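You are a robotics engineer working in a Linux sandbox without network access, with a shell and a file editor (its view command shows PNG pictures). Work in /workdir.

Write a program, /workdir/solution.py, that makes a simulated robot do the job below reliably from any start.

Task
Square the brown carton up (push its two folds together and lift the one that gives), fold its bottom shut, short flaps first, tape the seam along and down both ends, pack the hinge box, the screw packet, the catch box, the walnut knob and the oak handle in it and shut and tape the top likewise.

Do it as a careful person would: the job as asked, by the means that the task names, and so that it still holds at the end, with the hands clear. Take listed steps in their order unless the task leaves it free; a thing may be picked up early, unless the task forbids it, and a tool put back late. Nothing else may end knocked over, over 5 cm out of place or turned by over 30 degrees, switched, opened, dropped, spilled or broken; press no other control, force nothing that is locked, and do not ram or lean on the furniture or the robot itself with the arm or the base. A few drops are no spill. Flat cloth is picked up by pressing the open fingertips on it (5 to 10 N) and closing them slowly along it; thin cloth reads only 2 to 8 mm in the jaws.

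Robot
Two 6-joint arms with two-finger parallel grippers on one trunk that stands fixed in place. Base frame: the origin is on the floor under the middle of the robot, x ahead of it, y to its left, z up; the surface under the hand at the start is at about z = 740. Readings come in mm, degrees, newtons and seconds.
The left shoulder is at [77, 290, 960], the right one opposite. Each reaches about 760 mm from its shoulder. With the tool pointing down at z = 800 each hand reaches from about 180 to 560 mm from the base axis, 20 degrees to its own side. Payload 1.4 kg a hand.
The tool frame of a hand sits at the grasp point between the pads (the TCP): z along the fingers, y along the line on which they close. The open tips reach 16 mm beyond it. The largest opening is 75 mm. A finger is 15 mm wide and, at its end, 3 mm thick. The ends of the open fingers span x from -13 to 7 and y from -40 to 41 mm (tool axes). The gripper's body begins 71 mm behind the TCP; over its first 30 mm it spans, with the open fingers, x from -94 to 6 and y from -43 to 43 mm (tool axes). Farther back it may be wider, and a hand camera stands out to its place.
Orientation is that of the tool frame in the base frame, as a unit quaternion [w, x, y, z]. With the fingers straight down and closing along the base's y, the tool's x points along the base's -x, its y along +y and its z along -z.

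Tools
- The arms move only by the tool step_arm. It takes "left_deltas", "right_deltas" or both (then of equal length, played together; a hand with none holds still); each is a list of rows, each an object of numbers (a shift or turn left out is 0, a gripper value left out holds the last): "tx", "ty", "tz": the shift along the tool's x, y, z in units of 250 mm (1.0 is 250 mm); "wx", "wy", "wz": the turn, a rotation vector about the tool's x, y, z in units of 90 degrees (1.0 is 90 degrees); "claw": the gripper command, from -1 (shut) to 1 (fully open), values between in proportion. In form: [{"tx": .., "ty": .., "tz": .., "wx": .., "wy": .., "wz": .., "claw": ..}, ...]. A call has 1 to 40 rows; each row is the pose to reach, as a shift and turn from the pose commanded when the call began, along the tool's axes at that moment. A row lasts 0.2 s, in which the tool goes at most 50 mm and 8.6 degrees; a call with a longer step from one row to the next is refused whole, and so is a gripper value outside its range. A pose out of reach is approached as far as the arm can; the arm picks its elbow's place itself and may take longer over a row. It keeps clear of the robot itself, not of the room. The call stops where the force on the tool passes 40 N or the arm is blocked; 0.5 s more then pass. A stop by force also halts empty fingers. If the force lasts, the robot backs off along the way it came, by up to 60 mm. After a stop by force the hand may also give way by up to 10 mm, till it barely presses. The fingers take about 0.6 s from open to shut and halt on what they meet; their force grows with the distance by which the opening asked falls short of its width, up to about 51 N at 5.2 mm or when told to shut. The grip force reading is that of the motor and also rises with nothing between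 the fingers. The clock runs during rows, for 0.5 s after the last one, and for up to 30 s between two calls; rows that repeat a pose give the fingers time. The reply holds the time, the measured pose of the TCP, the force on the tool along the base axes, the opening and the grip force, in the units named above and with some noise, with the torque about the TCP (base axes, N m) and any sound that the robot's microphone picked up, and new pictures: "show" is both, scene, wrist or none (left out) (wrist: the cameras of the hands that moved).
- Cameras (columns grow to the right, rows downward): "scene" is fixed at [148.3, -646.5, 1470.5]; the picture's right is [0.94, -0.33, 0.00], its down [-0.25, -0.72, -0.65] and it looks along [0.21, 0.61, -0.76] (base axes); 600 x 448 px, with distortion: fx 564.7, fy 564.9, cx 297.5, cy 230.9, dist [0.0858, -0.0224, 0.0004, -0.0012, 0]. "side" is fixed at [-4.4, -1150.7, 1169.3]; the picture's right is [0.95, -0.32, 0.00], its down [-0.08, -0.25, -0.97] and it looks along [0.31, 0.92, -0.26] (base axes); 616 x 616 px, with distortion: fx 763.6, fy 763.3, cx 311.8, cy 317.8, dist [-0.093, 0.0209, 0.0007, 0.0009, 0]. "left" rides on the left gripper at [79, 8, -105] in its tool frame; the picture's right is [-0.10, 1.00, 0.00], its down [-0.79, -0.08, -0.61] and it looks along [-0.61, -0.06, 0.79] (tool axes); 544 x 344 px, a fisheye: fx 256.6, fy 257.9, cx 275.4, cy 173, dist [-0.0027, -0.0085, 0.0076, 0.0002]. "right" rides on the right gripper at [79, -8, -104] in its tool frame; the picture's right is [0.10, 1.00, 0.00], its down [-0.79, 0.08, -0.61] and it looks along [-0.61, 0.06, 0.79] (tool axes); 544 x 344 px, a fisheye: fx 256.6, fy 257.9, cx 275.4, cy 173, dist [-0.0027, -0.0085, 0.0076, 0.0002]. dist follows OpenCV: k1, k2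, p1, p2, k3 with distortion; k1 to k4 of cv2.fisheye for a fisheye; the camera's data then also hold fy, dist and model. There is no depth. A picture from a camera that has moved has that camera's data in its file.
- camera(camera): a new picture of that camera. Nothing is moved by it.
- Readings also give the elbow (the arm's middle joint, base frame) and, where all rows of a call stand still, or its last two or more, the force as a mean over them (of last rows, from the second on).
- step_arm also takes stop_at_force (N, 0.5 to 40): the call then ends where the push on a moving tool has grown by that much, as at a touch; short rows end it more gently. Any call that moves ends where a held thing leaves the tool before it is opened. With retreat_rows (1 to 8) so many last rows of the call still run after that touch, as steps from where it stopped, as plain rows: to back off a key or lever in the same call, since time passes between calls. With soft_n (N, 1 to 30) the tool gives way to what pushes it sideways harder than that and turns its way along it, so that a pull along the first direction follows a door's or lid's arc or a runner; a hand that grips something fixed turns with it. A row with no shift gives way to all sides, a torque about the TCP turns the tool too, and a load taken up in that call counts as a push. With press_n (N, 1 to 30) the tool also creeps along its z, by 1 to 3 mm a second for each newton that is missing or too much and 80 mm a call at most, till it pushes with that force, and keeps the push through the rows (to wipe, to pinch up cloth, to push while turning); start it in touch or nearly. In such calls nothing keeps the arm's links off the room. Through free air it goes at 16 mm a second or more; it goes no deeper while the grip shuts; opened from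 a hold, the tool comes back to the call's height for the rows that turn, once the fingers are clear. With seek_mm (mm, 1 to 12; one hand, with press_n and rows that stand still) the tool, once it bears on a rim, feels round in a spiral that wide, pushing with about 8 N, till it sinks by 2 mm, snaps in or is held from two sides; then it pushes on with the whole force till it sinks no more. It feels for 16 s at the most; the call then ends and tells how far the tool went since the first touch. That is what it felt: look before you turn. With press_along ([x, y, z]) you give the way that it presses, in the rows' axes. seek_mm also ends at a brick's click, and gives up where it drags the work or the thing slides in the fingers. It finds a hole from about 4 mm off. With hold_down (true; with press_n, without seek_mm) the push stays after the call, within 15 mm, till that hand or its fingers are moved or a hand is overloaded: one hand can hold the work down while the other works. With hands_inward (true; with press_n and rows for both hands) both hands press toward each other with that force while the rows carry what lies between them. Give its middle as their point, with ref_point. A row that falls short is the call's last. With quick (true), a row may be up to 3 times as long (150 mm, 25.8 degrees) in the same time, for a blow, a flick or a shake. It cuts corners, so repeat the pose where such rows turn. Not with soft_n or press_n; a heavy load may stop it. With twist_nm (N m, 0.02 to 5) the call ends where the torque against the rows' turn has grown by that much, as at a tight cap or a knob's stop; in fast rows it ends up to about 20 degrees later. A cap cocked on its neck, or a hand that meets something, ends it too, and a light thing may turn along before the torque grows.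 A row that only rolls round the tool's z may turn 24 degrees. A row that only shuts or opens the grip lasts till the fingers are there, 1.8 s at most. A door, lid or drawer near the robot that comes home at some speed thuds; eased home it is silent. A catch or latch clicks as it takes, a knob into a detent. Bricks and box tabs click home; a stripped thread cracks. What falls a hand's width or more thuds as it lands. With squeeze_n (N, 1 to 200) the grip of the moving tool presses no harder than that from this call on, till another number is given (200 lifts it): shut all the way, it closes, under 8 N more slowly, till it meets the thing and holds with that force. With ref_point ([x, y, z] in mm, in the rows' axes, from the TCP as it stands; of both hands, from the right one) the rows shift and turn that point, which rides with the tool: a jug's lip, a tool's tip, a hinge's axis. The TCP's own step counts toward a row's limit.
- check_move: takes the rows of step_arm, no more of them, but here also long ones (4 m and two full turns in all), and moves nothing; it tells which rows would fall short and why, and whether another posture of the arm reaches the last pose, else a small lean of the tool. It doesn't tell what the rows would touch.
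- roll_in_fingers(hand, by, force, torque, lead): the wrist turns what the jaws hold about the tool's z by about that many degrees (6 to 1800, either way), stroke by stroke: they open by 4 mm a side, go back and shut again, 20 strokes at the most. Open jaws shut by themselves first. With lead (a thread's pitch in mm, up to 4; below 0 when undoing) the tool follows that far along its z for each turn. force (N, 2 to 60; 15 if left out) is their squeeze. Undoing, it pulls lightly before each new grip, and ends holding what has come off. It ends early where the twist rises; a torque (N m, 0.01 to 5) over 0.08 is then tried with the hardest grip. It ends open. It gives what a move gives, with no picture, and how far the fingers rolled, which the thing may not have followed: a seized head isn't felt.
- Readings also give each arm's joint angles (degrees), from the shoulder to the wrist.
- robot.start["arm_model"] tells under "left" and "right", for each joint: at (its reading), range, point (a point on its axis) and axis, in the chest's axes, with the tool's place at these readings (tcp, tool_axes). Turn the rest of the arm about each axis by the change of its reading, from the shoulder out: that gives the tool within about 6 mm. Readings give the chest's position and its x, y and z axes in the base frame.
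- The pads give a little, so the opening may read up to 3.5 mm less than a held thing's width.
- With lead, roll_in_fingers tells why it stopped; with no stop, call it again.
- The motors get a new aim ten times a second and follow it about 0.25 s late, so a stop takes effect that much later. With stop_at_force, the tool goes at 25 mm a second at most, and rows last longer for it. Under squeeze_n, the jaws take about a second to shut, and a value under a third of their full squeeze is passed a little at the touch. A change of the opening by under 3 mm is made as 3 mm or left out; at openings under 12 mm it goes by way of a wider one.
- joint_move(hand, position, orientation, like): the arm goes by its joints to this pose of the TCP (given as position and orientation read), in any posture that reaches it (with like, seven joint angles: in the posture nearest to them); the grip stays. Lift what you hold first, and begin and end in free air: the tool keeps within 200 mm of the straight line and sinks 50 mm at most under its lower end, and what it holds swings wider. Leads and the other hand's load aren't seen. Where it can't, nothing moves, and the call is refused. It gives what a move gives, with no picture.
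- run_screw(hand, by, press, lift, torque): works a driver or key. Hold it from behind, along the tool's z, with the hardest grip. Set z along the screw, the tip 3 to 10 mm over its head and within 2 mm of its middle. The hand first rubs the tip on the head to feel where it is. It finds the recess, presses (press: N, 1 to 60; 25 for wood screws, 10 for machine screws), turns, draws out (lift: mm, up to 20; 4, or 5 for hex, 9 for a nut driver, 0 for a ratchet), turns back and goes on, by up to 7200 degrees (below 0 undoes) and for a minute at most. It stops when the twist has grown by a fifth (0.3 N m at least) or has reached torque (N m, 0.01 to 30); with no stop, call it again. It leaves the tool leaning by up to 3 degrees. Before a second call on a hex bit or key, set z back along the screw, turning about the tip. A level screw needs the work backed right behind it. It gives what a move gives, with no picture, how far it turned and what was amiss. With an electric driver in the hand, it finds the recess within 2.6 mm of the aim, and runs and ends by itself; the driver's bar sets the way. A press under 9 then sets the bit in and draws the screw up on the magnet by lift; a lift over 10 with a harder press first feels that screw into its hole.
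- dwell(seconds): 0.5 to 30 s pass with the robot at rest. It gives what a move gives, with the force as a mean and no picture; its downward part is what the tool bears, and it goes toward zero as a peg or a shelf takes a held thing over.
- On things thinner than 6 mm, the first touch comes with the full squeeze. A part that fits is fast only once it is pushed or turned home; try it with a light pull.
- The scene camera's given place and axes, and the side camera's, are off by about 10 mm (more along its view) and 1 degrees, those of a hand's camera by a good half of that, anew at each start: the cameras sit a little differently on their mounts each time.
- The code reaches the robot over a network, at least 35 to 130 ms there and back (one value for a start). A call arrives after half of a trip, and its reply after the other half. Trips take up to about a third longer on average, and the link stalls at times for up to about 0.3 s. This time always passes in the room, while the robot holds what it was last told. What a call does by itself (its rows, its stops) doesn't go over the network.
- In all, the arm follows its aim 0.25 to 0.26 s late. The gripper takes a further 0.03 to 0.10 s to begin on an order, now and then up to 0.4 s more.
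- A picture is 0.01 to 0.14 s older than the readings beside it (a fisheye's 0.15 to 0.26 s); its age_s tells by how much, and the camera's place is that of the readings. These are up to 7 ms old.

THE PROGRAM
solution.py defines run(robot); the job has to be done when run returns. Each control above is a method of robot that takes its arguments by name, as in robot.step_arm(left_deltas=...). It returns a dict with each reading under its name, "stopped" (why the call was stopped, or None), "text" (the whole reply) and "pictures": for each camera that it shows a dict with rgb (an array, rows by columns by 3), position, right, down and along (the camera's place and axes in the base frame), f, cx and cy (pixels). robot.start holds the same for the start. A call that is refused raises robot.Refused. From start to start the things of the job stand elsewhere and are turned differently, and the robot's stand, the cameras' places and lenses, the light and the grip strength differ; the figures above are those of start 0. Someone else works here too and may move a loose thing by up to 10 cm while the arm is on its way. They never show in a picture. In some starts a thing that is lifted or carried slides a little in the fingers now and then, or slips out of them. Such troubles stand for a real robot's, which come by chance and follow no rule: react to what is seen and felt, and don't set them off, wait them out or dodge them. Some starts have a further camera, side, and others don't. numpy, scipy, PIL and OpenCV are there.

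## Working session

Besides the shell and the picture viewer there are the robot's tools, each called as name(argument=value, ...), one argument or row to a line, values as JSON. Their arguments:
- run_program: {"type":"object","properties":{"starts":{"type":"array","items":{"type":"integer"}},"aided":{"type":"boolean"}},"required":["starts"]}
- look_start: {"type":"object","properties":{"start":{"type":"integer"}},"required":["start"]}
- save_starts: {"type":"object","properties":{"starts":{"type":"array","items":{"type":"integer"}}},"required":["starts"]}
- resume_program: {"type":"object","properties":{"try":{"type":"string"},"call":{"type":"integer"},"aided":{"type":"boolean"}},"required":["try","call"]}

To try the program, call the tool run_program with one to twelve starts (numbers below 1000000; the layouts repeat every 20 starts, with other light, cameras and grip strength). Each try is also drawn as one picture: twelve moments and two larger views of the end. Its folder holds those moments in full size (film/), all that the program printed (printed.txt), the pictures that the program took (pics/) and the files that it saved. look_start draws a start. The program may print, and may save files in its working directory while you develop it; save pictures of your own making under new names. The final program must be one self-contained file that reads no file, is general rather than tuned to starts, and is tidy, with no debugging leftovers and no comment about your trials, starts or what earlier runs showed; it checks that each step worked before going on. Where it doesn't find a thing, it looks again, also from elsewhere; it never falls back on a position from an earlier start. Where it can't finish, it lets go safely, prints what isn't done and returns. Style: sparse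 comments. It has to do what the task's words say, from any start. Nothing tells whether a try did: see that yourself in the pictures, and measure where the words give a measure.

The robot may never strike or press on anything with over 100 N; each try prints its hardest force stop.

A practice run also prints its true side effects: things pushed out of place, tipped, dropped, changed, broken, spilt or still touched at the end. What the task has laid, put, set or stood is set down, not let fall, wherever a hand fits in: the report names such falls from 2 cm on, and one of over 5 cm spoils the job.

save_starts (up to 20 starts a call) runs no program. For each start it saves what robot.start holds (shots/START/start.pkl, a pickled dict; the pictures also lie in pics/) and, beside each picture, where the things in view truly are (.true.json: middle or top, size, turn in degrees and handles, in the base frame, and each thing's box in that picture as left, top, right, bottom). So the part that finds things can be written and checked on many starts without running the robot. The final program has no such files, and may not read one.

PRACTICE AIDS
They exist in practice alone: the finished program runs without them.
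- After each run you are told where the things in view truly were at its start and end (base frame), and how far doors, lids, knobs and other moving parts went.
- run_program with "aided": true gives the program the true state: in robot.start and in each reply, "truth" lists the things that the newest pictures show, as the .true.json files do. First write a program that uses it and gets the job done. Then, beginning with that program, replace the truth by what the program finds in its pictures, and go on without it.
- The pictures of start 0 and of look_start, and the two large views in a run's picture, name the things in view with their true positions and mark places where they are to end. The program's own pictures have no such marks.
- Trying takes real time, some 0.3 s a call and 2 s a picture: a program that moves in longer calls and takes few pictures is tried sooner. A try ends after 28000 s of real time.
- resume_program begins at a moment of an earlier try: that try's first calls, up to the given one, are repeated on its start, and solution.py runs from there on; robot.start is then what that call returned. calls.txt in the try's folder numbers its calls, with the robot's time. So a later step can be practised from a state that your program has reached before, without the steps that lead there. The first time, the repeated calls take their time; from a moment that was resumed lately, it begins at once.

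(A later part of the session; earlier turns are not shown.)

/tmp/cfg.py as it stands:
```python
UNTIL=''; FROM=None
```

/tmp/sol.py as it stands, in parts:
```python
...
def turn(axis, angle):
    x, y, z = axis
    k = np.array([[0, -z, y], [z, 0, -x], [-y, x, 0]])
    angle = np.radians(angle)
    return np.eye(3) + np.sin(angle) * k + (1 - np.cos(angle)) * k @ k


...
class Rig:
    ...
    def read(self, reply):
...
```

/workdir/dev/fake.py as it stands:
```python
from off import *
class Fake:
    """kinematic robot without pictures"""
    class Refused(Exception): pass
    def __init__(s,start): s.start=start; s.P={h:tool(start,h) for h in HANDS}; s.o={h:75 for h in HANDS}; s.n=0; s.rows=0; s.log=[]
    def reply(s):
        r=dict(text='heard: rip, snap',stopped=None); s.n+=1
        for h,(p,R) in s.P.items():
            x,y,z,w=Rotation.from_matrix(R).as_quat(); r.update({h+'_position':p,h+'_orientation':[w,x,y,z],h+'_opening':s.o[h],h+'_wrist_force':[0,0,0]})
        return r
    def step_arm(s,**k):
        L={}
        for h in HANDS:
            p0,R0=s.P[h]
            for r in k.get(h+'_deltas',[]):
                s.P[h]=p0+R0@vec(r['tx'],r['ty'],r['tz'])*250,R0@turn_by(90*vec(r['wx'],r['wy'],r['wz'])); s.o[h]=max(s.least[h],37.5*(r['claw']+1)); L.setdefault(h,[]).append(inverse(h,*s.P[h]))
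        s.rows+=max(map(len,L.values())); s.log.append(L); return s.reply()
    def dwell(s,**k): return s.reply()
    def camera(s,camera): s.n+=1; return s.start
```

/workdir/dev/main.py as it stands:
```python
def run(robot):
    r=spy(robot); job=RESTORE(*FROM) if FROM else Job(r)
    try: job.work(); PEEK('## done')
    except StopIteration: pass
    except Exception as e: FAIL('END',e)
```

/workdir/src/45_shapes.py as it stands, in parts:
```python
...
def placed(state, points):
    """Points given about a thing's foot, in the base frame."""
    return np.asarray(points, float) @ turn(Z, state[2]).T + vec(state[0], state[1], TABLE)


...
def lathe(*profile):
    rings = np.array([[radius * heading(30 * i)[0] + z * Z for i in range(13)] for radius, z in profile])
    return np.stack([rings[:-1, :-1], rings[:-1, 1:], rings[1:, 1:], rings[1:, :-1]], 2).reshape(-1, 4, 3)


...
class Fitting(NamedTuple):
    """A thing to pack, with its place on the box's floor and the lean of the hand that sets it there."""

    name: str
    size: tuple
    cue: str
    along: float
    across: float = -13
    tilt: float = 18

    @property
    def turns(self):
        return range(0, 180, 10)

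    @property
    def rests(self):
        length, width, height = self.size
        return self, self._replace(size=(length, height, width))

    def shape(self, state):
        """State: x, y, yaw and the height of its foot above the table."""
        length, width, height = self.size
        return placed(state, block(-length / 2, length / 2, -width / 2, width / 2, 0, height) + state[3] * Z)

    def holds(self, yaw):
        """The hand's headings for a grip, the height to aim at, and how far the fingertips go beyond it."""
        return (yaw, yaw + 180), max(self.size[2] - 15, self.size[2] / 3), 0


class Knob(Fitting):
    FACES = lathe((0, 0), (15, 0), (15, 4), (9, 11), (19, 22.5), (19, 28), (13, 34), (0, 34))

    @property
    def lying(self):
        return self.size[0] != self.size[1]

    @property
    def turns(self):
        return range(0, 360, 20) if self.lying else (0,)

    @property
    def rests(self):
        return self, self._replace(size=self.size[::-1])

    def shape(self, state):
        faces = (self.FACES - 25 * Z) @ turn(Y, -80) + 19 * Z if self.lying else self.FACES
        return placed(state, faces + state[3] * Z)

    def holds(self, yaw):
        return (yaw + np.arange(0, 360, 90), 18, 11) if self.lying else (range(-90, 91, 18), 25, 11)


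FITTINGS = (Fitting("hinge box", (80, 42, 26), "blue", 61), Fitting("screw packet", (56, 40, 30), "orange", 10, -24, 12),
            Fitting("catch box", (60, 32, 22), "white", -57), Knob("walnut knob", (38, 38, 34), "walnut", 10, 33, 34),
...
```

```bash
cd /workdir && grep -n "def " src/60_survey.py && sed -n '/def match_fitting/,$p' src/60_survey.py && cat dev/knobeval.py
```

```text
5:def around(view, faces):
9:def cues_of(views, kind, ignoring=()):
17:def refine(shape, state, spread, views, cues):
22:def find_wall(views, carton, placard, nearest=520):
33:    def strongest(direction, least, most):
44:def share_on(masks, views, points):
50:def match_gun(views, near, span, rolls):
72:    def __init__(self, rig):
79:    def carton(self):
82:    def outlooks(self, hand, target, ranges, ahead, room=25):
95:    def visit(self, hand, q):
99:    def overlook(self, hand, target, count=1, ranges=(300, 380), way=-Z):
110:    def park(self, hand):
114:    def calibrate(self):
151:    def map_room(self, views):
163:    def card_cues(self, views):
176:    def all_views(self, target, count=1):
180:    def find_flat(self, views=None):
194:    def expect(self, form, state, margin=25):
198:    def match_box(self, form, guess, views, turns=32, span=130):
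202:        def fitted(state, reaches):
216:    def identify(self):
237:    def confirm_carton(self):
248:    def tape_seen(self, box):
271:    def find_box(self, form=None, guess=None):
285:    def find_gun(self):
301:    def note_gun(self, state):
304:    def find_fittings(self):
322:    def find_again(self, fitting):
330:    def confirm_fitting(self, fitting, expected):
345:    def match_fitting(self, rests, views, near, span, least):
    def match_fitting(self, rests, views, near, span, least):
        """Note and give the way of resting that suits the pictures best, if enough of its outline agrees."""
        known = [other.shape(state) for other, state in self.fittings.items()
                 if {other.cue, rests[0].cue} == {"orange", "oak"}]
        matches = [(0, None, None)]
        for fitting in rests:
            cues = cues_of(views, fitting.cue, [self.carton, placard_shape(self.placard), *known])
            for _ in range(3):
                state, contrast = search(fitting.shape, np.r_[near[:2], 0, 7], views, cues, span, 6, fitting.turns)
                if contrast < 0.35:
                    break
                state, agreement = refine(fitting.shape, state, (10, 10, 10, 2 * len(views)), views, cues)
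                LOG(fitting.name, state, contrast, agreement, WHERE(fitting.name))
                matches.append(((agreement + contrast / 2) * (agreement > least), fitting, state))
                if agreement > 0.75:
                    break
                for view, cue in zip(views, cues):
                    cue[around(view, fitting.shape(state))] = np.nan
        _, fitting, state = max(matches, key=lambda match: match[0])
        if fitting:
            self.fittings[fitting], self.rig.room[fitting.name] = state, [bounds(state, fitting.shape(state))]
        return fitting
from off import *
K=FITTINGS[3]
for run in sys.argv[1:]:
    L=open(f'/workdir/runs/{run}/log.txt').read().split('\n'); step=''; N=[int(f.split('/')[-1][:3]) for f in sorted(glob.glob(f'/workdir/runs/{run}/views/*left.pkl'))]; o=[]; last=''; done=set()
    J=jobat(run,steps(run)[1][0]); S=J.survey
    for l in L:
        if '##' in l: step=l
        if ' grasp ' in l: last=l
        g=re.match(r'(\d+) (walnut knob|close) \[(.*?)\] (\S+) (\S+)',l)
        if not g or g[2]=='close' and 'walnut' not in last or g[1] in done: continue
        n=int(g[1]); st=vec(*map(float,g[3].split())); r=[]; sol.LOG=lambda *a:r.append(f'{a[2]:.2f}/{a[3]:.2f}'.replace('0.','.')); done.add(g[1])
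        if g[2]=='close':
            J.rig.look=lambda name:view(run,n); S.doubted=None; S.last_seen={}
            try: S.confirm_fitting(f or K,S.fittings.get(f,st))
            except Failed: pass
            o.append('C'+r[0])
        else:
            first='look round' in step; V=[view(run,k) for k in [k for k in N if k<=n][-1 if first else -2:]]
            f=S.match_fitting([K] if first else K.rests,V,st,180,.75 if first else .65); o.append('F'+','.join(r)+('-' if not f else 'L' if f.lying else 'U')+('!' if f and norm(S.fittings[f][:2]-st[:2])>20 else ''))
    print(run[:3],run[9:],*o)
```

```bash
cd /workdir && sed -n 300,345p src/60_survey.py && grep -n "knob" runs/100_start12{3,6}/log.txt | cut -c1-200 | head -70
```

```text
    def note_gun(self, state):
        self.gun, self.rig.room["gun"] = state, gun_solids(state)

    def find_fittings(self):
        """Look for all the fittings; they lie together to the left of the carton."""
        right, back = heading(self.wall[2])
        target = placed(self.flat, 65 * X) + 70 * back
        target += right * ((placed(self.wall, 240 * X) - target) @ right)
        for shift in (0 * Z, -50 * back, 110 * back, 130 * right):
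            views = self.overlook("left", target + shift, 1, (360, 440))
            for fitting in sorted(FITTINGS, key=lambda fitting: fitting.cue == "orange"):
                if fitting not in self.fittings:
                    self.match_fitting([fitting], views, target, 260, 0.75)
            if self.fittings:
                target = placed(np.median(list(self.fittings.values()), axis=0), 0 * Z)
            self.fittings = {fitting: state for fitting, state in self.fittings.items() if norm(state[:2] - target[:2]) < 220}
            if len(self.fittings) == len(FITTINGS):
                break
        self.last_seen = {fitting.name: target for fitting in FITTINGS}
        self.rig.room["board"] = [solid(state, -62, 62, -62, 62, 0, 8) for state in self.fittings.values()]

    def find_again(self, fitting):
        """Look round where a fitting was last; gives it as it now rests, or None."""
        for spot in self.last_seen[fitting.name] + 90 * np.array([0 * Z, Y, X, -X, -Y]):
            views = self.overlook("left", spot, 2)
            if found := self.match_fitting(fitting.rests, views, spot, 180, 0.65):
                return found
        return None

    def confirm_fitting(self, fitting, expected):
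        """Its place as seen from just above, in the hand's shadow, unless a second search has found it where it was."""
        views = [self.rig.look("left")]
        views[0].even_out(expected[:2] - 130, expected[:2] + 130)
        cues = [cv2.morphologyEx(views[0].cue(fitting.cue, shaded=True), cv2.MORPH_CLOSE, np.ones((5, 5)))]
        state, contrast = search(fitting.shape, expected, views, cues, 18, 3, range(-12, 13, 4))
        state, agreement = refine(fitting.shape, state, (10, 10, 10, 2), views, cues)
        LOG("close", state, contrast, agreement, WHERE(fitting.name))
        if contrast < 0.3 or agreement < 0.7:
            state, before, self.doubted = expected, self.doubted, expected
            if before is None or norm(before[:2] - expected[:2]) > 12:
                raise Failed(f"the {fitting.name} is not under the hand")
        self.last_seen[fitting.name] = placed(state, 0 * Z)
        return state

    def match_fitting(self, rests, views, near, span, least):
runs/100_start123/log.txt:9:50 walnut knob [347.3 226.5  -5.    8.6] 0.67 1.00 
runs/100_start123/log.txt:140:319 ## pack the walnut knob 1385
runs/100_start123/log.txt:141:319 grasp walnut knob [-54.4  36.    0.    0. ] 38.60
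runs/100_start123/log.txt:142:320 grasp walnut knob [-54.4  36.    0.    0. ] 38.60
runs/100_start123/log.txt:144:322 grasp walnut knob [-54.9  36.    0.    0. ] 38.65
runs/100_start123/log.txt:147:327 FAILED pack the walnut knob what the left hand held slipped out [('pack', 2052), ('approach', 1415), ('travel', 853), ('glide', 705), ('play', 719), ('send', 755)]
runs/100_start123/log.txt:152:340 ## find the walnut knob 1438
runs/100_start123/log.txt:153:345 walnut knob [366.3 192.9   7.9   0.4] 0.87 0.98 
runs/100_start123/log.txt:155:345 ## pack the walnut knob 1455
runs/100_start123/log.txt:156:345 grasp walnut knob [-19.3  36.    0.    0. ] 21.15
runs/100_start123/log.txt:157:346 grasp walnut knob [-19.3  36.    0.    0. ] 21.15
runs/100_start123/log.txt:159:348 FAILED pack the walnut knob the walnut knob is not under the hand [('pack', 2042), ('pick', 2009), ('confirm_fitting', 1206)]
runs/100_start123/log.txt:164:359 ## find the walnut knob 1492
runs/100_start123/log.txt:165:364 walnut knob [366.3 193.    6.2   0.4] 0.88 0.98 
runs/100_start123/log.txt:167:364 ## pack the walnut knob 1511
runs/100_start123/log.txt:168:364 grasp walnut knob [-19.3  36.    0.    0. ] 21.09
runs/100_start123/log.txt:169:365 grasp walnut knob [-19.3  36.    0.    0. ] 21.09
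runs/100_start123/log.txt:171:367 grasp walnut knob [-19.3  36.    0.    0. ] 21.09
runs/100_start126/log.txt:11:49 walnut knob [451.7 229.9   8.    8.4] 0.84 1.00 
runs/100_start126/log.txt:146:340 ## pack the walnut knob 1434
runs/100_start126/log.txt:147:340 grasp walnut knob [-10.1  36.    0.    0. ] 40.65
runs/100_start126/log.txt:148:341 grasp walnut knob [-10.1  36.    0.    0. ] 40.65
runs/100_start126/log.txt:150:343 FAILED pack the walnut knob the walnut knob is not under the hand [('pack', 2042), ('pick', 2009), ('confirm_fitting', 1206)]
runs/100_start126/log.txt:155:354 ## find the walnut knob 1469
runs/100_start126/log.txt:156:359 walnut knob [475.  164.5  -2.    8.9] 0.81 1.00 
runs/100_start126/log.txt:158:359 ## pack the walnut knob 1487
runs/100_start126/log.txt:159:359 grasp walnut knob [-18.1  36.    0.    0. ] 41.17
runs/100_start126/log.txt:160:360 grasp walnut knob [-18.1  36.    0.    0. ] 41.17
runs/100_start126/log.txt:162:362 grasp walnut knob [-17.9  36.    0.    0. ] 36.93
runs/100_start126/log.txt:165:367 FAILED pack the walnut knob what the left hand held slipped out [('pack', 2052), ('approach', 1415), ('travel', 853), ('glide', 705), ('play', 719), ('send', 755)]
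runs/100_start126/log.txt:170:380 ## find the walnut knob 1543
runs/100_start126/log.txt:171:389 walnut knob [578.9 213.3  12.6   7. ] 0.47 0.78 
runs/100_start126/log.txt:173:389 ## pack the walnut knob 1567
runs/100_start126/log.txt:174:389 grasp walnut knob [-9.5 36.   0.   0. ] 39.25
runs/100_start126/log.txt:175:390 grasp walnut knob [-9.5 36.   0.   0. ] 39.25
runs/100_start126/log.txt:177:392 grasp walnut knob [-8.8 36.   0.   0. ] 36.23
runs/100_start126/log.txt:179:394 FAILED pack the walnut knob the walnut knob is not between the fingers [('pack', 2042), ('pick', 2015)]
runs/100_start126/log.txt:184:405 ## find the walnut knob 1613
runs/100_start126/log.txt:185:410 walnut knob [588.8 208.5   8.8   2.1] 0.52 0.46 
runs/100_start126/log.txt:186:414 walnut knob [585.9 216.2   0.4   7.1] 0.58 0.77 
runs/100_start126/log.txt:188:414 ## pack the walnut knob 1637
runs/100_start126/log.txt:189:414 grasp walnut knob [-9.1 36.   0.   0. ] 39.34
runs/100_start126/log.txt:190:415 grasp walnut knob [-9.1 36.   0.   0. ] 39.34
runs/100_start126/log.txt:192:417 grasp walnut knob [-9.6 36.   0.   0. ] 36.83
runs/100_start126/log.txt:194:419 FAILED pack the walnut knob the walnut knob is not between the fingers [('pack', 2042), ('pick', 2015)]
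runs/100_start126/log.txt:199:430 ## find the walnut knob 1688
runs/100_start126/log.txt:200:435 walnut knob [675.7 188.7  14.    5. ] 0.48 0.76 
runs/100_start126/log.txt:202:435 ## pack the walnut knob 1707
runs/100_start126/log.txt:203:435 grasp walnut knob [-10.2  44.    0.    0. ] 36.87
runs/100_start126/log.txt:204:436 grasp walnut knob [-10.2  44.    0.    0. ] 36.87
runs/100_start126/log.txt:206:438 FAILED pack the walnut knob the walnut knob is not under the hand [('pack', 2042), ('pick', 2009), ('confirm_fitting', 1206)]
runs/100_start126/log.txt:211:449 ## find the walnut knob 1740
runs/100_start126/log.txt:212:454 walnut knob [674.8 180.1   4.    4.5] 0.46 0.56 
runs/100_start126/log.txt:214:454 ## pack the walnut knob 1762
runs/100_start126/log.txt:215:454 grasp walnut knob [-11.  44.   0.   0.] 36.39
runs/100_start126/log.txt:216:455 grasp walnut knob [-11.  44.   0.   0.] 36.39
runs/100_start126/log.txt:218:457 grasp walnut knob [-11.  44.   0.   0.] 36.39
runs/100_start126/log.txt:220:459 FAILED pack the walnut knob the walnut knob is not between the fingers [('pack', 2042), ('pick', 2015)]
runs/100_start126/log.txt:225:470 ## find the walnut knob 1802
runs/100_start126/log.txt:226:476 walnut knob [716.1 184.4   4.8  -1.6] 0.45 0.65 
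runs/100_start126/log.txt:228:476 ## pack the walnut knob 1822
runs/100_start126/log.txt:229:476 grasp walnut knob [-50.  52.   0.  28.] 29.80
runs/100_start126/log.txt:231:477 grasp walnut knob [-50.  52.   0.  28.] 29.80
runs/100_start126/log.txt:233:479 FAILED pack the walnut knob the walnut knob is not under the hand [('pack', 2042), ('pick', 2009), ('confirm_fitting', 1206)]
runs/100_start126/log.txt:238:490 ## find the walnut knob 1859
runs/100_start126/log.txt:239:496 walnut knob [716.2 184.4   1.2  -1.8] 0.42 0.62 
runs/100_start126/log.txt:241:496 FAILED END could not pack the walnut knob [('work', 2141)]
```

```bash
cd /workdir && cat > /tmp/e.py <<'EOF'
from ed import *
s=open('/workdir/src/45_shapes.py').read()
a=s.index('class Knob(Fitting):'); b=s.index('FITTINGS = (')
s=s[:a]+'''class Knob(Fitting):
    """It stands on its foot, lies on its side or stands on its head, and is taken across the head."""

    FACES = lathe((0, -25), (15, -25), (15, -21), (9, -14), (19, -2.5), (19, 3), (13, 9), (0, 9))
    HEAD_HEIGHTS = {0: 25, 80: 19, 180: 9}

    @property
    def turns(self):
        return range(0, 360, 20) if self.tipped % 180 else (0,)

    @property
    def rests(self):
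        return [self._replace(tipped=tipped) for tipped in self.HEAD_HEIGHTS]

    def shape(self, state):
        return placed(state, self.FACES @ turn(Y, -self.tipped) + (state[3] + self.HEAD_HEIGHTS[self.tipped]) * Z)

    def holds(self, yaw):
        height = max(self.HEAD_HEIGHTS[self.tipped], 12)
        return yaw + np.arange(0, 360, 90) if self.tipped % 180 else range(-90, 91, 18), height, min(height - 8, 11)


'''+s[b:]
s=s.replace('''    tilt: float = 18

''','''    tilt: float = 18
    tipped: float = 0

''')
open('/workdir/src/45_shapes.py','w').write(s)
EOF
dev/py /tmp/e.py; sed -i "s/'L' if f.lying else 'U'/{0:'U',80:'L',180:'D'}[f.tipped]/" dev/knobeval.py; time dev/py dev/knobeval.py 100_start123 100_start126 100_start120 100_start121 2>&1 | cut -c1-900
```

```text
100 123 F.64/1.00U C.96/1.00 F.89/.97,.76/.67,.37/.22,.35/.56,.89/.98D C.94/1.00 F.90/.97,.75/.67,.37/.23,.87/.99D C.93/1.00
100 126 F.83/1.00U C.00/.00 F.82/.99,.67/.75,.71/.94U C.91/1.00 F.70/.80,.51/.66,.56/.77U C.56/.55 F.53/.60,.69/1.00,.54/.64L F.62/.71,.73/.99,.57/.69L C.74/1.00 F.50/.67,.66/.99,.55/.66L C.73/.99 F.44/.56,.56/.99,.47/.66L C.76/.99 F.48/.67,.60/.96,.53/.72L C.43/.73 F.47/.64,.61/.98,.52/.72L
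100 120 F.87/1.00U C.84/1.00 F.95/1.00,.79/.72,.90/.95U C.84/1.00
100 121 F.82/1.00U C.84/1.00
real	2m51.547s
user	2m41.586s
sys	0m22.179s
```

```bash
cd /workdir && (PYTHONUNBUFFERED=1 timeout 500 dev/py dev/dry.py 0 3 6 9 12 2>&1 | tail -20 | cut -c1-250); cat dev/b.sh; dev/b.sh "fold the short top" 100_start126 380
```

```text
0 11 s 286 3368 | flat [ 420 -110 -88] 9
3 11 s 286 3465 | flat [ 360 -110 -104] 10
6 10 s 275 3223 | flat [ 360 -170 -104] 14
9 11 s 297 3422 | flat [360 -70 -96] 14
12 10 s 280 3417 | 
#!/bin/bash
# b.sh [until] [run call]
cd /workdir
if [ -n "$2" ]; then echo "UNTIL='$1'; FROM=('$2','$3')" > /tmp/cfg.py; grep "^$3 ##" runs/$2/log.txt; else echo "UNTIL='$1'; FROM=None" > /tmp/cfg.py; fi
python3 dev/mk.py dev/spy.py /tmp/cfg.py dev/main.py && python3 -m py_compile solution.py
380 ## find the walnut knob 1543
2291 lines
```

resume_program(
  try="100_start126",
  call=380,
)

```text
start 126: the program ran to its end; ended at 1190 s after 106 calls; force stops 0; side effects: none; picture: runs/101_start126/film.png
truly, at the start (base frame, mm): brown carton middle [455.0, -164.0, 742.0], turned -58.0 degrees; hinge box middle [527.0, 140.0, 761.0], turned -55.0 degrees; brown carton inside top [419.0, -186.0, 808.0], turned -58.0 degrees; screw packet middle [460.0, 74.0, 763.0], turned -44.0 degrees; catch box middle [393.0, 153.0, 759.0], turned -51.0 degrees; walnut knob middle [456.0, 224.0, 765.0], turned -139.0 degrees; oak handle middle [364.0, 256.0, 760.0], turned -133.0 degrees; brown carton left bottom flap middle [373.0, -180.0, 748.0], turned to 0.0 degrees (shut 90.0, open 0.0); brown carton front bottom flap middle [386.0, -207.0, 742.0], turned to 0.0 degrees (shut 90.0, open 0.0); brown carton left wall middle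 [439.0, -138.0, 748.0], turned to 2.0 degrees (shut 90.0, open 0.0); brown carton left top flap middle [505.0, -97.0, 748.0], turned to 0.0 degrees (shut 90.0, open 0.0); brown carton back bottom flap middle [455.0, -317.0, 750.0], turned to 0.0 degrees (shut 90.0, open 0.0); brown carton front top flap middle [524.0, -121.0, 742.0], turned to 0.0 degrees (shut 90.0, open 0.0); fittings board middle [433.0, 177.0, 744.0], turned -139.0 degrees; brown carton back wall middle [524.0, -274.0, 750.0], turned to 178.0 degrees (shut 90.0, open 0.0); brown carton right bottom flap middle [474.0, -341.0, 744.0], turned to -0.0 degrees (shut 90.0, open 0.0)
truly, at the end (base frame, mm): brown carton middle [430.0, -51.0, 790.0], turned -48.0 degrees; hinge box middle [418.0, -151.0, 761.0], turned 43.0 degrees; brown carton inside top [381.0, -95.0, 748.0], turned -48.0 degrees; screw packet middle [369.0, -122.0, 759.0], turned 43.0 degrees; catch box middle [332.0, -66.0, 760.0], turned 41.0 degrees; walnut knob middle [417.0, -80.0, 761.0], turned -27.0 degrees; oak handle middle [361.0, -88.0, 760.0], turned -137.0 degrees; brown carton back top flap middle [334.0, -144.0, 871.0], turned to -0.2 degrees (shut 90.0, open 0.0); brown carton left top flap middle [318.0, -26.0, 867.0], turned to 1.1 degrees (shut 90.0, open 0.0); brown carton right top flap middle [448.0, -169.0, 867.0], turned to 0.1 degrees (shut 90.0, open 0.0); brown carton front top flap middle [432.0, -49.0, 871.0], turned to -3.7 degrees (shut 90.0, open 0.0); brown carton back wall middle [334.0, -144.0, 790.0], turned to 92.1 degrees (shut 90.0, open 0.0); brown carton right wall middle [447.0, -169.0, 790.0], turned to 87.9 degrees (shut 90.0, open 0.0); brown carton left wall middle [317.0, -26.0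, 790.0], turned to 87.9 degrees (shut 90.0, open 0.0); brown carton back bottom flap middle [359.0, -121.0, 742.0], turned to 90.5 degrees (shut 90.0, open 0.0); brown carton right bottom flap middle [424.0, -145.0, 746.0], turned to 91.3 degrees (shut 90.0, open 0.0)
truly, parts that move: brown carton left bottom flap turns from 90 (shut) to 0 (open) degrees: 0 at the start, 0 to 166.9 on the way, 92.8 at the end; brown carton front bottom flap turns from 90 (shut) to 0 (open) degrees: 0 at the start, -0.3 to 90.8 on the way, 90.6 at the end; brown carton left wall turns from 90 (shut) to 0 (open) degrees: 2 at the start, 2 to 135 on the way, 87.9 at the end; brown carton left top flap turns from 90 (shut) to 0 (open) degrees: 0 at the start, 0 to 2.2 on the way, 1.1 at the end; brown carton back bottom flap turns from 90 (shut) to 0 (open) degrees: 0 at the start, -14.8 to 90.8 on the way, 90.5 at the end; brown carton front top flap turns from 90 (shut) to 0 (open) degrees: 0 at the start, -11.9 to 4.3 on the way, -3.7 at the end; brown carton back wall turns from 90 (shut) to 0 (open) degrees: 178 at the start, 45 to 178 on the way, 92.1 at the end; brown carton right bottom flap turns from 90 (shut) to 0 (open) degrees: -0 at the start, -0 to 167.5 on the way, 91.3 at the end
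FAILED 392 pack the walnut knob the walnut knob is not under the hand
FAILED 417 pack the walnut knob the walnut knob is not between the fingers
```

```bash
cd /workdir && cut -c1-170 runs/101_start126/log.txt
```

```text
380 room to work 7.67
380 ## find the walnut knob 1093
389 walnut knob [578.5 213.2   0.6   9.7] 0.57 0.81 
389 walnut knob [586.4 206.7 289.8   4.4] 0.55 0.70 
389 walnut knob [581.3 214.2  -8.2   9.4] 0.48 0.72 
389 room to work 7.67
389 ## pack the walnut knob 1144
389 grasp walnut knob [-18.  36.   0.   0.] 39.07
390 grasp walnut knob [-18.  36.   0.   0.] 39.07
392 close [567.3 224.3   6.3  10.2] 0.42 0.55 
392 FAILED pack the walnut knob the walnut knob is not under the hand [('pack', 2067), ('pick', 2034), ('confirm_fitting', 1232)]
392 failed [[2.2, 0.2, -0.2], [-0.01, 0.01, -0.02], [0.6, -0.7, -0.5], [0.01, -0.02, -0.03]]
392 ## find the carton again 1162
403 identify (99, False, array([378., -93., -48.,   2.,  -4.,  -2.,  -7.,   1.]), 0.89)  
403 room to work 7.14
403 ## find the walnut knob 1187
412 walnut knob [578.7 214.6   0.9  10.7] 0.54 0.84 
412 walnut knob [585.8 207.8 289.2   6.9] 0.50 0.73 
412 walnut knob [582.4 215.1  -8.5   9.1] 0.50 0.75 
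412 room to work 7.14
412 ## pack the walnut knob 1242
412 grasp walnut knob [-18.  36.   0.   0.] 40.08
413 grasp walnut knob [-18.  36.   0.   0.] 40.08
415 close [567.7 222.7   3.   10. ] 0.51 0.56 
415 grasp walnut knob [-18.  36.   0.   0.] 40.08
417 held 0.00 [ 0.6 -1.  -0.9]
417 FAILED pack the walnut knob the walnut knob is not between the fingers [('pack', 2067), ('pick', 2040)]
417 failed [[0.6, -1.0, -0.9], [0.02, 0.01, -0.02], [0.9, -0.6, 1.0], [0.01, 0.02, 0.0]]
417 ## find the carton again 1267
428 identify (99, False, array([378., -93., -48.,   2.,  -4.,  -2.,  -7.,   1.]), 0.9)  
428 room to work 7.19
428 ## find the walnut knob 1293
433 walnut knob [714.9 234.9   1.8   2.4] 0.53 0.66 
433 walnut knob [723.6 229.2 310.8   1.5] 0.61 0.96 
433 walnut knob [716.1 234.5   4.    2.7] 0.58 0.72 
433 room to work 7.19
433 ## pack the walnut knob 1319
433 grasp walnut knob [310.8  52.    6.   14. ] 22.04
434 grasp walnut knob [310.8  52.    6.   14. ] 22.04
436 close [731.  228.9 311.6  -2.6] 0.74 0.96 
436 grasp walnut knob [311.6  52.    6.   28. ] 20.59
438 held 33.50 [3.2 0.  0.6]
441 room to work 7.19
441 ## find the walnut knob 1347
446 walnut knob [701.6 231.8  -9.1   3.1] 0.62 0.74 
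446 walnut knob [709.9 226.6 324.5   1.4] 0.62 0.95 
446 walnut knob [701.3 231.6  -4.2   2.9] 0.58 0.68 
446 room to work 7.19
446 ## pack the walnut knob 1366
446 grasp walnut knob [324.5  52.    0.    0. ] 26.05
447 grasp walnut knob [324.5  52.    0.    0. ] 26.05
449 close [714.2 225.2 323.3  -2.4] 0.76 0.99 
449 grasp walnut knob [323.3  52.    6.    0. ] 21.24
451 held 36.90 [5.  0.2 0.4]
456 still there 0.77 0.54
458 lower 16 [ 1.  -7.7 43.9] [-2.3  0.1 21.2]
465 box [378.4 -94.2 -47.7   1.7   2.2  -1.  -10.3  -3.5] 0.95  
465 room to work 7.23
465 ## pack the oak handle 1420
465 grasp oak handle [47.3 20.   0.   0. ] 29.53
466 grasp oak handle [47.3 20.   0.   0. ] 29.53
468 close [361.5 264.7  46.8   5.4] 0.95 0.93 
468 grasp oak handle [46.8 20.   0.   0. ] 29.15
470 held 17.70 [-0.6 -0.1 -0.2]
475 still there 0.62 0.57
477 lower 16 [-0.1  0.1 25.9] [ 0.7 -0.7 -0.3]
478 lower 24 [ 0.9 -1.6 22.1] [-3.9  5.   3.8]
479 lower 30 [ 1.3 -4.1 20. ] [ 2.1 -2.6  8.8]
486 box [378.  -93.8 -47.8   1.9   2.4  -1.4 -10.7  -0.4] 0.93  
486 room to work 6.92
486 ## fold the short top flaps 1471
```

```bash
cd /workdir && ls runs/101_start126/views | tr '\n' ' '; cat dev/pc.py; ls runs/101_start126/film; sed -n '/^class Box/,$p' src/70_moves.py
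```

```text
383_left.pkl 385_left.pkl 387_left.pkl 389_left.pkl 392_left.pkl 396_right.pkl 398_right.pkl 400_left.pkl 402_left.pkl 403_scene.pkl 406_left.pkl 408_left.pkl 410_left.pkl 412_left.pkl 415_left.pkl 421_right.pkl 423_right.pkl 425_left.pkl 427_left.pkl 428_scene.pkl 431_left.pkl 433_left.pkl 436_left.pkl 444_left.pkl 446_left.pkl 449_left.pkl 454_left.pkl 455_right.pkl 456_scene.pkl 462_right.pkl 464_left.pkl 465_scene.pkl 468_left.pkl 473_left.pkl 474_right.pkl 475_scene.pkl 483_right.pkl 485_left.pkl 486_scene.pkl """pc.py run x0 y0 x1 y1 scale cols files... -> v/m.png (crops of pics/NNN_cam.png; -k = k-th last scene picture)"""
import sys,cv2,numpy as np,glob
run=sys.argv[1]; x0,y0,x1,y1=map(int,sys.argv[2:6]); s=float(sys.argv[6]); cols=int(sys.argv[7]); ims=[]
calls=open(f'/workdir/runs/{run}/calls.txt').read().split('\n')
cams=[int(l.split()[0]) for l in calls if l.endswith('camera')]
files=[f for f in sorted(glob.glob(f'/workdir/runs/{run}/pics/*.png'),key=lambda f:int(f.split('/')[-1].split('_')[0])) if not f.split('/')[-1].startswith('000')]
M=dict(zip(cams[::-1],files[::-1]))
for a in sys.argv[8:]:
    im=cv2.imread(M[int(a)])[y0:y1,x0:x1]; c=np.zeros((y1-y0,x1-x0,3),np.uint8); c[:im.shape[0],:im.shape[1]]=im
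    c=cv2.resize(c,None,fx=s,fy=s,interpolation=cv2.INTER_CUBIC if s>1 else cv2.INTER_AREA); cv2.putText(c,a,(3,16),0,.5,(0,255,255),2); ims.append(c)
while len(ims)%cols: ims.append(ims[0]*0)
cv2.imwrite('/workdir/v/m.png',np.vstack([np.hstack(ims[i:i+cols]) for i in range(0,len(ims),cols)]))
00_0s.png
01_43s.png
02_109s.png
03_160s.png
04_228s.png
05_369s.png
06_509s.png
07_784s.png
08_876s.png
09_1008s.png
10_1149s.png
11_1190s.png
class Box(NamedTuple):
    """The box with its worked end up. Its length runs from the left hand's end to the right hand's."""

    x: float
    y: float
    yaw: float
    rim: float

    def at(self, along, across, up):
        return placed(self, vec(along, across, self.rim + up))

    def way(self, along, across, up):
        return turn(Z, self.yaw) @ vec(along, across, up)

    def local(self, point):
        return (point - self.at(0, 0, 0)) @ turn(Z, self.yaw)

    def pinch(self, along, across, up, pitch, swing, opening=0):
        R = turn(Z, self.yaw + 90) @ turn(Y, -pitch) @ turn(X, -swing) @ lean(0, 0, 90)
        return Aim(self.at(along, across, up), R, opening, at=0 * Z)

    def by_flap(self, flap, facing, tilt, up=35, opening=0):
        """The jaws astride a raised flap."""
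        along, across, _ = heading(90 * flap - 90)[0] * (HALF_LENGTH, HALF_WIDTH, 0)
        return Aim(self.at(along, across, up), lean(self.yaw + 90 * flap + facing, tilt), opening)

    def end(self, hand, stance, across, up, gap=0, force=0):
        """The shut fingertips against the hand's end wall."""
        point = self.at(-SIDE[hand] * (HALF_LENGTH + 1 + gap), across, up)
        az, (tilt, swing) = azimuth(point - SHOULDER[hand]), stance
        az += -22 if hand == "left" else np.clip(wrap(self.yaw + 180 - az), -68, 68)
        return Aim(point, lean(az + swing, tilt), 0, self.way(SIDE[hand] * force, 0, 0))

    def short(self, hand, inside, up, opening=75, inward=0, down=0, across=0):
        """The leading finger `inside` mm in from the hand's end wall, the jaws closing along the box."""
        side = SIDE[hand]
        R = turn(self.way(0, 1, 0), -25) @ lean(self.yaw + 90, 10) if hand == "left" else lean(self.yaw + 90, 17)
        middle = self.at(side * (inside - 92.5), across - 16, up - 4) + side * opening / 2 * R[:, 1]
        return Aim(middle, R, opening, self.way(side * inward, 0, -down))

    def long(self, hand, across, up, inward=0, down=0):
        R, opening = (lean(self.yaw - 44, 58), 0) if hand == "left" else (lean(self.yaw + 90, 58), 75)
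        return Aim(self.at(0, SIDE[hand] * across, up), R, opening, self.way(0, -SIDE[hand] * inward, -down))

    def straddle(self, up, down=0, opening=40, along=-30, across=0, push=0):
        return Aim(self.at(along, across, up), lean(self.yaw, 48), opening, self.way(push, 0, -down))

    def hold(self, along, across, up, down=0, swing=55, push=0):
        return Aim(self.at(along, across, up), lean(self.yaw - swing, 65), 0, self.way(push, 0, -down))

    def roll(self, grip, along, up, rise, push=0, down=0, across=0):
        """The gun's roller at a place on the seam, its handle raised by `rise` degrees from the way it tapes."""
        gun = turn(Z, self.yaw) @ turn(Y, rise) @ turn(X, 90)
        return Aim(self.at(along, across, up), gun @ grip.axes, 0, self.way(push, 0, -down), grip.local(ROLLER))

    def inside(self, along, across, up, sway, tilt=18):
        return Aim(self.at(along, across, up), turn(self.way(0, 1, 0), -sway) @ lean(self.yaw + 90, tilt), 0, at=0 * Z)


def both(pose, *steps):
    return {hand: [pose(hand, *step) for step in steps] for hand in HANDS}


class GunGrip(NamedTuple):
    """The tool's place and axes on the gun."""

    point: np.ndarray
    axes: np.ndarray

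    def local(self, points):
        return (points - self.point) @ self.axes

    def aim(self, state, up=0, opening=0):
        return Aim(on_gun(state, self.point) + up * Z, gun_axes(state) @ self.axes, opening, at=0 * Z)

    def from_above(self, state):
        """A gun that does not lie on its plate is taken far back, clear of it."""
        axes = gun_axes(state).T @ turn(Z, state[2]) @ self.axes
        return self._replace(point=GUN_PIVOT - 48 * X, axes=axes) if state[3] else self

    @property
    def load(self):
        return Load(22, 4.5, self.local(vec(20, 0, 29)), np.c_[self.local(GUN_BALLS[:, :3]), GUN_BALLS[:, 3]])


GUN_BALLS = np.array([[-135, -17, 29, 20], [-100, -17, 29, 20], [30, -10, 29, 30], [30, 34, 29, 30], [52, 12, 29, 30],
                      [8, 12, 29, 30], [90, -30, 29, 28], [128, -42, 29, 28]])
ROLLER = vec(138, -50, 29)
WORK_GRIP = GunGrip(vec(-58, -17, 25), lean(0, 16, 180))
ROLLING_GRIP = GunGrip(vec(-60, -17, 29), lean(0, 25))
SHIFTING_GRIPS = [*(GunGrip(vec(-53, -17, 33), lean(0, tilt)) for tilt in (15, 25, 35, 45, 5)),
                  *(GunGrip(vec(-60, -17, 30), lean(0, tilt, 180)) for tilt in (15, 0, -20))]


def taking_poses(state):
    return [WORK_GRIP.aim(state, up, 60) for up in (90, 0)]


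def swinging_poses(state, angle, along, tilt, swing, roll):
    """The shut fingertips come down beside the handle and push it round the roll."""
    centre, handle = on_gun(state, np.array([[40, 0, 29], [along, -17, 29]]))
    points = [centre + turn(Z, part) @ (handle - centre) - min(12, handle[2] - TABLE - 8) * Z
              for part in np.linspace(-18 * np.sign(angle), angle, 5)]
    aims = [Aim(point, lean(azimuth(point - SHOULDER["right"]) + swing, tilt, roll), 0) for point in points]
    return [aims[0].backed(45).moved(45 * Z), *aims, aims[-1].backed(45).moved(45 * Z)]


def rolling_poses(state):
    grip = ROLLING_GRIP.from_above(state)
    rolling = [grip.aim(state - (0, 0, 0, roll), 2) for roll in np.linspace(0, 72 * np.sign(state[3]), 5)]
    back = rolling[-1].backed(45)._replace(opening=44)
    return [grip.aim(state, 90, 60), *rolling, back, back.moved(90 * Z)]
```

```bash
cd /workdir && python3 dev/pc.py 101_start126 0 0 544 344 1 2 392 415 454 464
```

```text
(no output)
```

View /workdir/v/m.png

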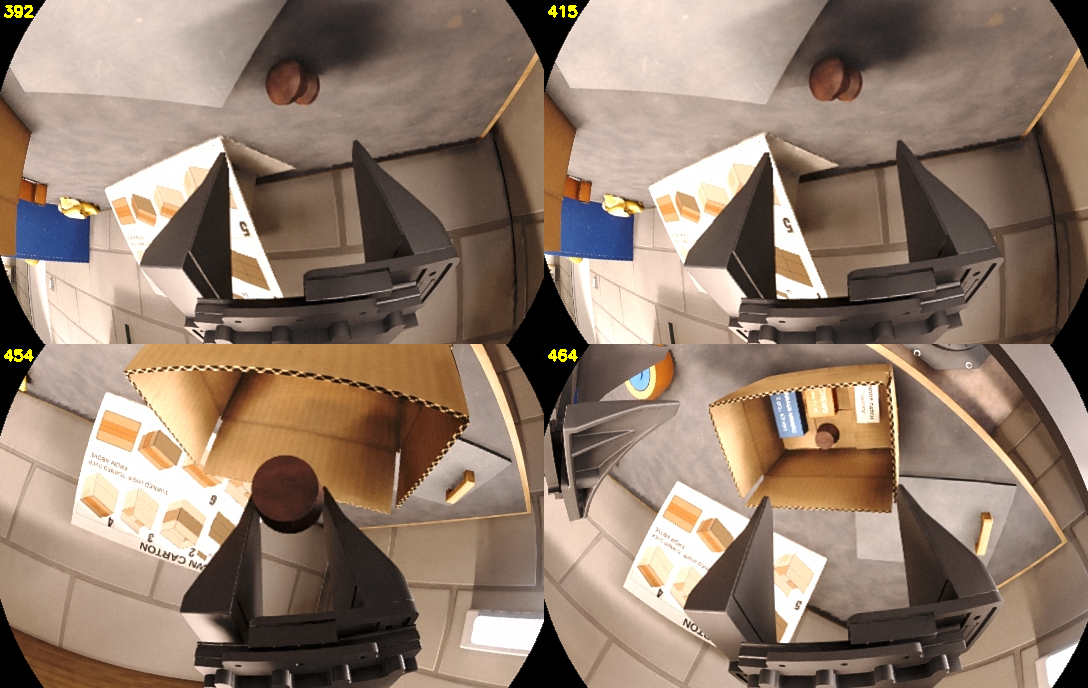

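```bash
cd /workdir && cat src/40_fit.py && sed -n 1,20p src/60_survey.py && cat dev/off.py | head -60
```

```text
# ---------------------------------------------------------------- fitting shapes to outlines

SLACK_SPREAD = vec(0.12, 0.05, 0.05, 0.25, 0.25, 0.5)
BLOOM = 0.3


def outline(view, pose, faces, count, margin=0):
    """Which rim points of the faces lie on their common outline, with pixels and outward normals."""
    points = rim_points(faces, count)[:, :, 1:]
    sides = (np.roll(faces, -1, 1) - faces)[:, :, None]
    pixels = project(view.lens, pose, points).reshape(-1, 2)
    along = project(view.lens, pose, points + 0.01 * sides).reshape(-1, 2) - pixels
    normals = along[:, ::-1] * (1, -1) / (norm(along)[:, None] + 1e-9)
    mask = np.float32(silhouette(view.lens, pose, faces, margin))
    step = sample(mask, pixels + margin - 2.2 * normals, np.nan) - sample(mask, pixels + margin + 2.2 * normals, np.nan)
    index = np.flatnonzero(abs(step) > 0.8)
    return index, pixels[index], (normals * np.sign(step)[:, None])[index]


def rim_of(faces, count):
    return rim_points(faces, count)[:, :, 1:].reshape(-1, 3)


def search(shape, state, views, cues, span, step, turns=(0,), count=5):
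    """The shift and turn of a shape (x, y, yaw, ...) that best sets it off from its background, and that contrast."""
    line = np.arange(-(span // step), span // step + 1) * step
    shifts = np.stack(np.meshgrid(line, line, [0.0]), -1).reshape(-1, 1, 3)
    trials = np.array(state, float) + np.outer(turns, np.arange(len(state)) == 2)
    totals, seen = np.zeros((2, len(trials), len(shifts)))
    poses = [view.pose for view in views]
    for number, faces in enumerate(map(shape, trials)):
        for view, pose, cue in zip(views, poses, cues):
            index, pixels, normals = outline(view, pose, faces, count, 150)
            if len(index) < 4:
                continue
            points = rim_of(faces, count)[index]
            out = rays(view.lens, pose, pixels + normals) - rays(view.lens, pose, pixels)
            out *= max(step, 3) / norm(out)[:, None]
            inner, outer = (sample(cue, project(view.lens, pose, points + side * out + shifts), np.nan)
                            for side in (-1, 1))
            totals[number] += np.nansum(np.clip(inner - outer, -1, 1), axis=1)
            seen[number] += np.isfinite(inner - outer).sum(axis=1)
    scores = totals / np.maximum(seen, max(0.8 * seen.max(), 4 * count))
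    number, shift = np.unravel_index(scores.argmax(), scores.shape)
    trials[number, :2] += shifts[shift, 0, :2]
    return trials[number], scores.max()


def edges(view, cue, faces, count, reach):
    """Where the cue drops across the outline: rim point numbers, pixels, normals, and how many were looked for."""
    index, pixels, normals = outline(view, view.pose, faces, count)
    if not len(index):
        return index, pixels, normals, 0
    steps = np.arange(-reach - 1.5, reach + 1.6, 0.5)
    profile = sample(cue, pixels[:, None] + steps[:, None] * normals[:, None], np.nan)
    steps = steps[3:-3]
    drop = profile[:, :-6] - profile[:, 6:]
    visible = np.isfinite(drop[:, abs(steps) <= 3]).all(axis=1)
    drop = np.nan_to_num(drop) * (1 - 0.3 * (steps / reach) ** 2)
    peak = drop.max(axis=1, keepdims=True)
    weight = np.maximum(drop - 0.6 * peak, 0) * (abs(steps - steps[drop.argmax(axis=1)][:, None]) < 2.6) + 1e-9
    found = pixels + normals * (weight @ steps / weight.sum(axis=1) - BLOOM)[:, None]
    good = visible & (peak[:, 0] > 0.18)
    return index[good], found[good], normals[good], visible.sum()


def slopes(function, size, step=0.02):
    value = function(np.zeros(size))
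    return value, np.array([(function(step * unit) - value) / step for unit in np.eye(size)]).T


def fit(shape, state, spread, views, cues, reaches=(8, 6, 4, 3, 3), count=12, starts=None, calibrate=False):
    """Least squares of a shape's state on its outlines; gives it with the share of the outline that agrees."""
    prior, state = np.array(state, float), np.array(state, float)
    calibration, size = views[0].calibration, len(prior)
    spreads = np.r_[spread, calibration.spread, np.tile(SLACK_SPREAD, len(views))]
    for view in views:
        view.slack = np.zeros(6)
    for reach in reaches:
        offset = np.r_[state - prior, calibration.values * calibrate, np.ravel([view.slack for view in views])]
        normal, gradient = np.diag(spreads ** -2.0), offset / spreads ** 2
        agreeing = wanted = 0
        for number, (view, cue) in enumerate(zip(views, cues)):
            index, found, normals, visible = edges(view, cue, shape(starts[number] if starts else state), count, reach)
            wanted += visible
            if len(index) < 4:
                continue
            pose, points = view.pose, rim_of(shape(state), count)[index]

            def misses(pose, points):
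                return ((project(view.lens, pose, points) - found) * normals).sum(axis=1)

            jacobian = np.zeros((len(index), len(spreads)))
            miss, jacobian[:, :size] = slopes(lambda d: misses(pose, rim_of(shape(state + d), count)[index]), size)
            if calibrate:
                part = jacobian[:, size:][:, calibration.PART[view.name]]
                part[:] = slopes(lambda d: misses(calibration.camera(view, d), points), part.shape[1])[1]
            if view.name in HANDS:
                part = jacobian[:, size + len(calibration.values) + 6 * number:][:, :6]
                part[:] = slopes(lambda d: misses(calibration.camera(view, slack=d), points), 6)[1]
            weight = 3 / count / (1 + (miss / (60 if starts else reach / 3)) ** 2)
            normal += jacobian.T @ (jacobian * weight[:, None])
            gradient += jacobian.T @ (weight * miss)
            agreeing += (abs(miss) < 2).sum()
        change = -np.linalg.solve(normal, gradient)
        state += change[:size]
        calibration.values += change[size:][:len(calibration.values)]
        for view, slack in zip(views, change[-6 * len(views):].reshape(-1, 6)):
            view.slack = view.slack + slack
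        starts = None
    return state, agreeing / max(wanted, 2 * count)


# ---------------------------------------------------------------- finding things

def around(view, faces):
    return cv2.dilate(silhouette(view.lens, view.pose, faces), np.ones((5, 5), np.uint8)) > 0


def cues_of(views, kind, ignoring=()):
    cues = [view.cue(kind) for view in views]
    for view, cue in zip(views, cues):
        for faces in ignoring:
            cue[around(view, faces)] = np.nan
    return cues


def refine(shape, state, spread, views, cues):
    state = search(shape, state, views, cues, 12, 3, range(-9, 10, 3), 8)[0]
    return fit(shape, state, spread, views, cues, (6, 4, 3, 3))

import sys; sys.path.insert(0,'/workdir/dev')
import mk,pickle,json,time; from sol import *
np.set_printoptions(precision=1,suppress=True,linewidth=200)
def tool(r,h): w=r[h+'_orientation']; return vec(*r[h+'_position']),Rotation.from_quat([*w[1:],w[0]]).as_matrix()
def mkview(name,c,r,cal): return View(name,c,{h:inverse(h,*tool(r,h)) for h in HANDS},{h:r[h+'_opening'] for h in HANDS},cal)
def start(i):
    s=pickle.load(open(f'/workdir/shots/{i}/start.pkl','rb'))
    T={t['name']:t for j in (i%20,i%20+20) for c in('scene','left','right','side') for t in json.load(open(f'/workdir/shots/{j}/pics/000_{c}.true.json'))['things']}
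    return s,T
def draw(v,faces,col=(0,255,0),im=None):
    im=v.lens['rgb'][...,::-1].copy() if im is None else im
    for o in project(v.lens,v.pose,rim_points(faces,6)).reshape(len(faces),-1,2):
        o=o[o[:,0]>-1e3]
        if len(o)>1: cv2.polylines(im,[np.int32(o*8)],True,col,1,cv2.LINE_AA,3)
    return im
def mont(ims,cols,size=(408,258),labels=None):
    ims=[cv2.resize(np.uint8(np.nan_to_num(i,nan=.25)*255)[...,None].repeat(3,2) if i.ndim==2 else i,size,interpolation=cv2.INTER_AREA) for i in ims]
    for i,l in zip(ims,labels or []): cv2.putText(i,str(l),(3,16),0,.5,(0,255,255),2)
    while len(ims)%cols: ims.append(ims[0]*0)
    cv2.imwrite('/workdir/v/m.png',np.vstack([np.hstack(ims[i:i+cols]) for i in range(0,len(ims),cols)]))
def survey(run):
    V,values,mount,flat,T=pickle.load(open(f'/workdir/runs/{run}/survey.pkl','rb'))
    cal=Calibration(); cal.values=values; cal.mount=mount
    return [View(*v,cal) for v in V],cal,flat,T
import glob,sol
def LOG(*a): print(*[f'{x:.2f}' if isinstance(x,(float,np.floating)) else x for x in a])
sol.LOG=sol.PEEK=LOG; sol.TAPE=sol.ITEMS=sol.TRUE=sol.BOX=sol.WHERE=lambda *a:""
def view(run,n,cal=None):
    name,L,j,o,values,mount,T,fresh=pickle.load(open(glob.glob(f'/workdir/runs/{run}/views/{n:03d}_*.pkl')[0],'rb'))
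    L['rgb']=cv2.imdecode(L['jpg'],1)
    if cal is None: cal=Calibration(); cal.values=values; cal.mount=mount
    v=View(name,L,j,o,cal); v.T=T; v.fresh=fresh; v.q=j; v.n=n; return v
def numbers(run): return sorted({int(f.split('/')[-1][:3]) for f in glob.glob(f'/workdir/runs/{run}/views/*.pkl')})
import io,re,os
class _UP(pickle.Unpickler):
    def persistent_load(s,k): return OldGrip if k=='GunGrip' else getattr(sol,k,None)
class OldGrip(tuple):
    def __new__(c,*a): return GunGrip(*a[:2])
def jobat(run,n): return _UP(open(f'/workdir/runs/{run}/state/{n}.pkl','rb')).load()[0]
def steps(run): return [(int(m[1]),m[2]) for m in re.finditer(r'^(\d+) ## (.*) \d+$',open(f'/workdir/runs/{run}/log.txt').read(),re.M)]
def boxes(run): return [(int(m[1]),vec(*map(float,m[2].split())),m[3]) for m in re.finditer(r'^(\d+) box \[(.*?)\](.*)',open(f'/workdir/runs/{run}/log.txt').read(),re.M)]
def ortho(v,x0=100,x1=750,y0=-900,y1=-200,s=2,im=None):
    g=np.stack(np.meshgrid(np.arange(x1,x0,-s),np.arange(y1,y0,-s),[740.],indexing='ij'),-1)[:,:,0]
    o=sample(v.lens['rgb'][...,::-1].copy() if im is None else im,project(v.lens,v.pose,g))
    if im is None: o[(x1%100)//s::100//s,::4]=(0,255,0); o[::4,(y1%100)//s::100//s]=(0,255,0)
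    return o
```

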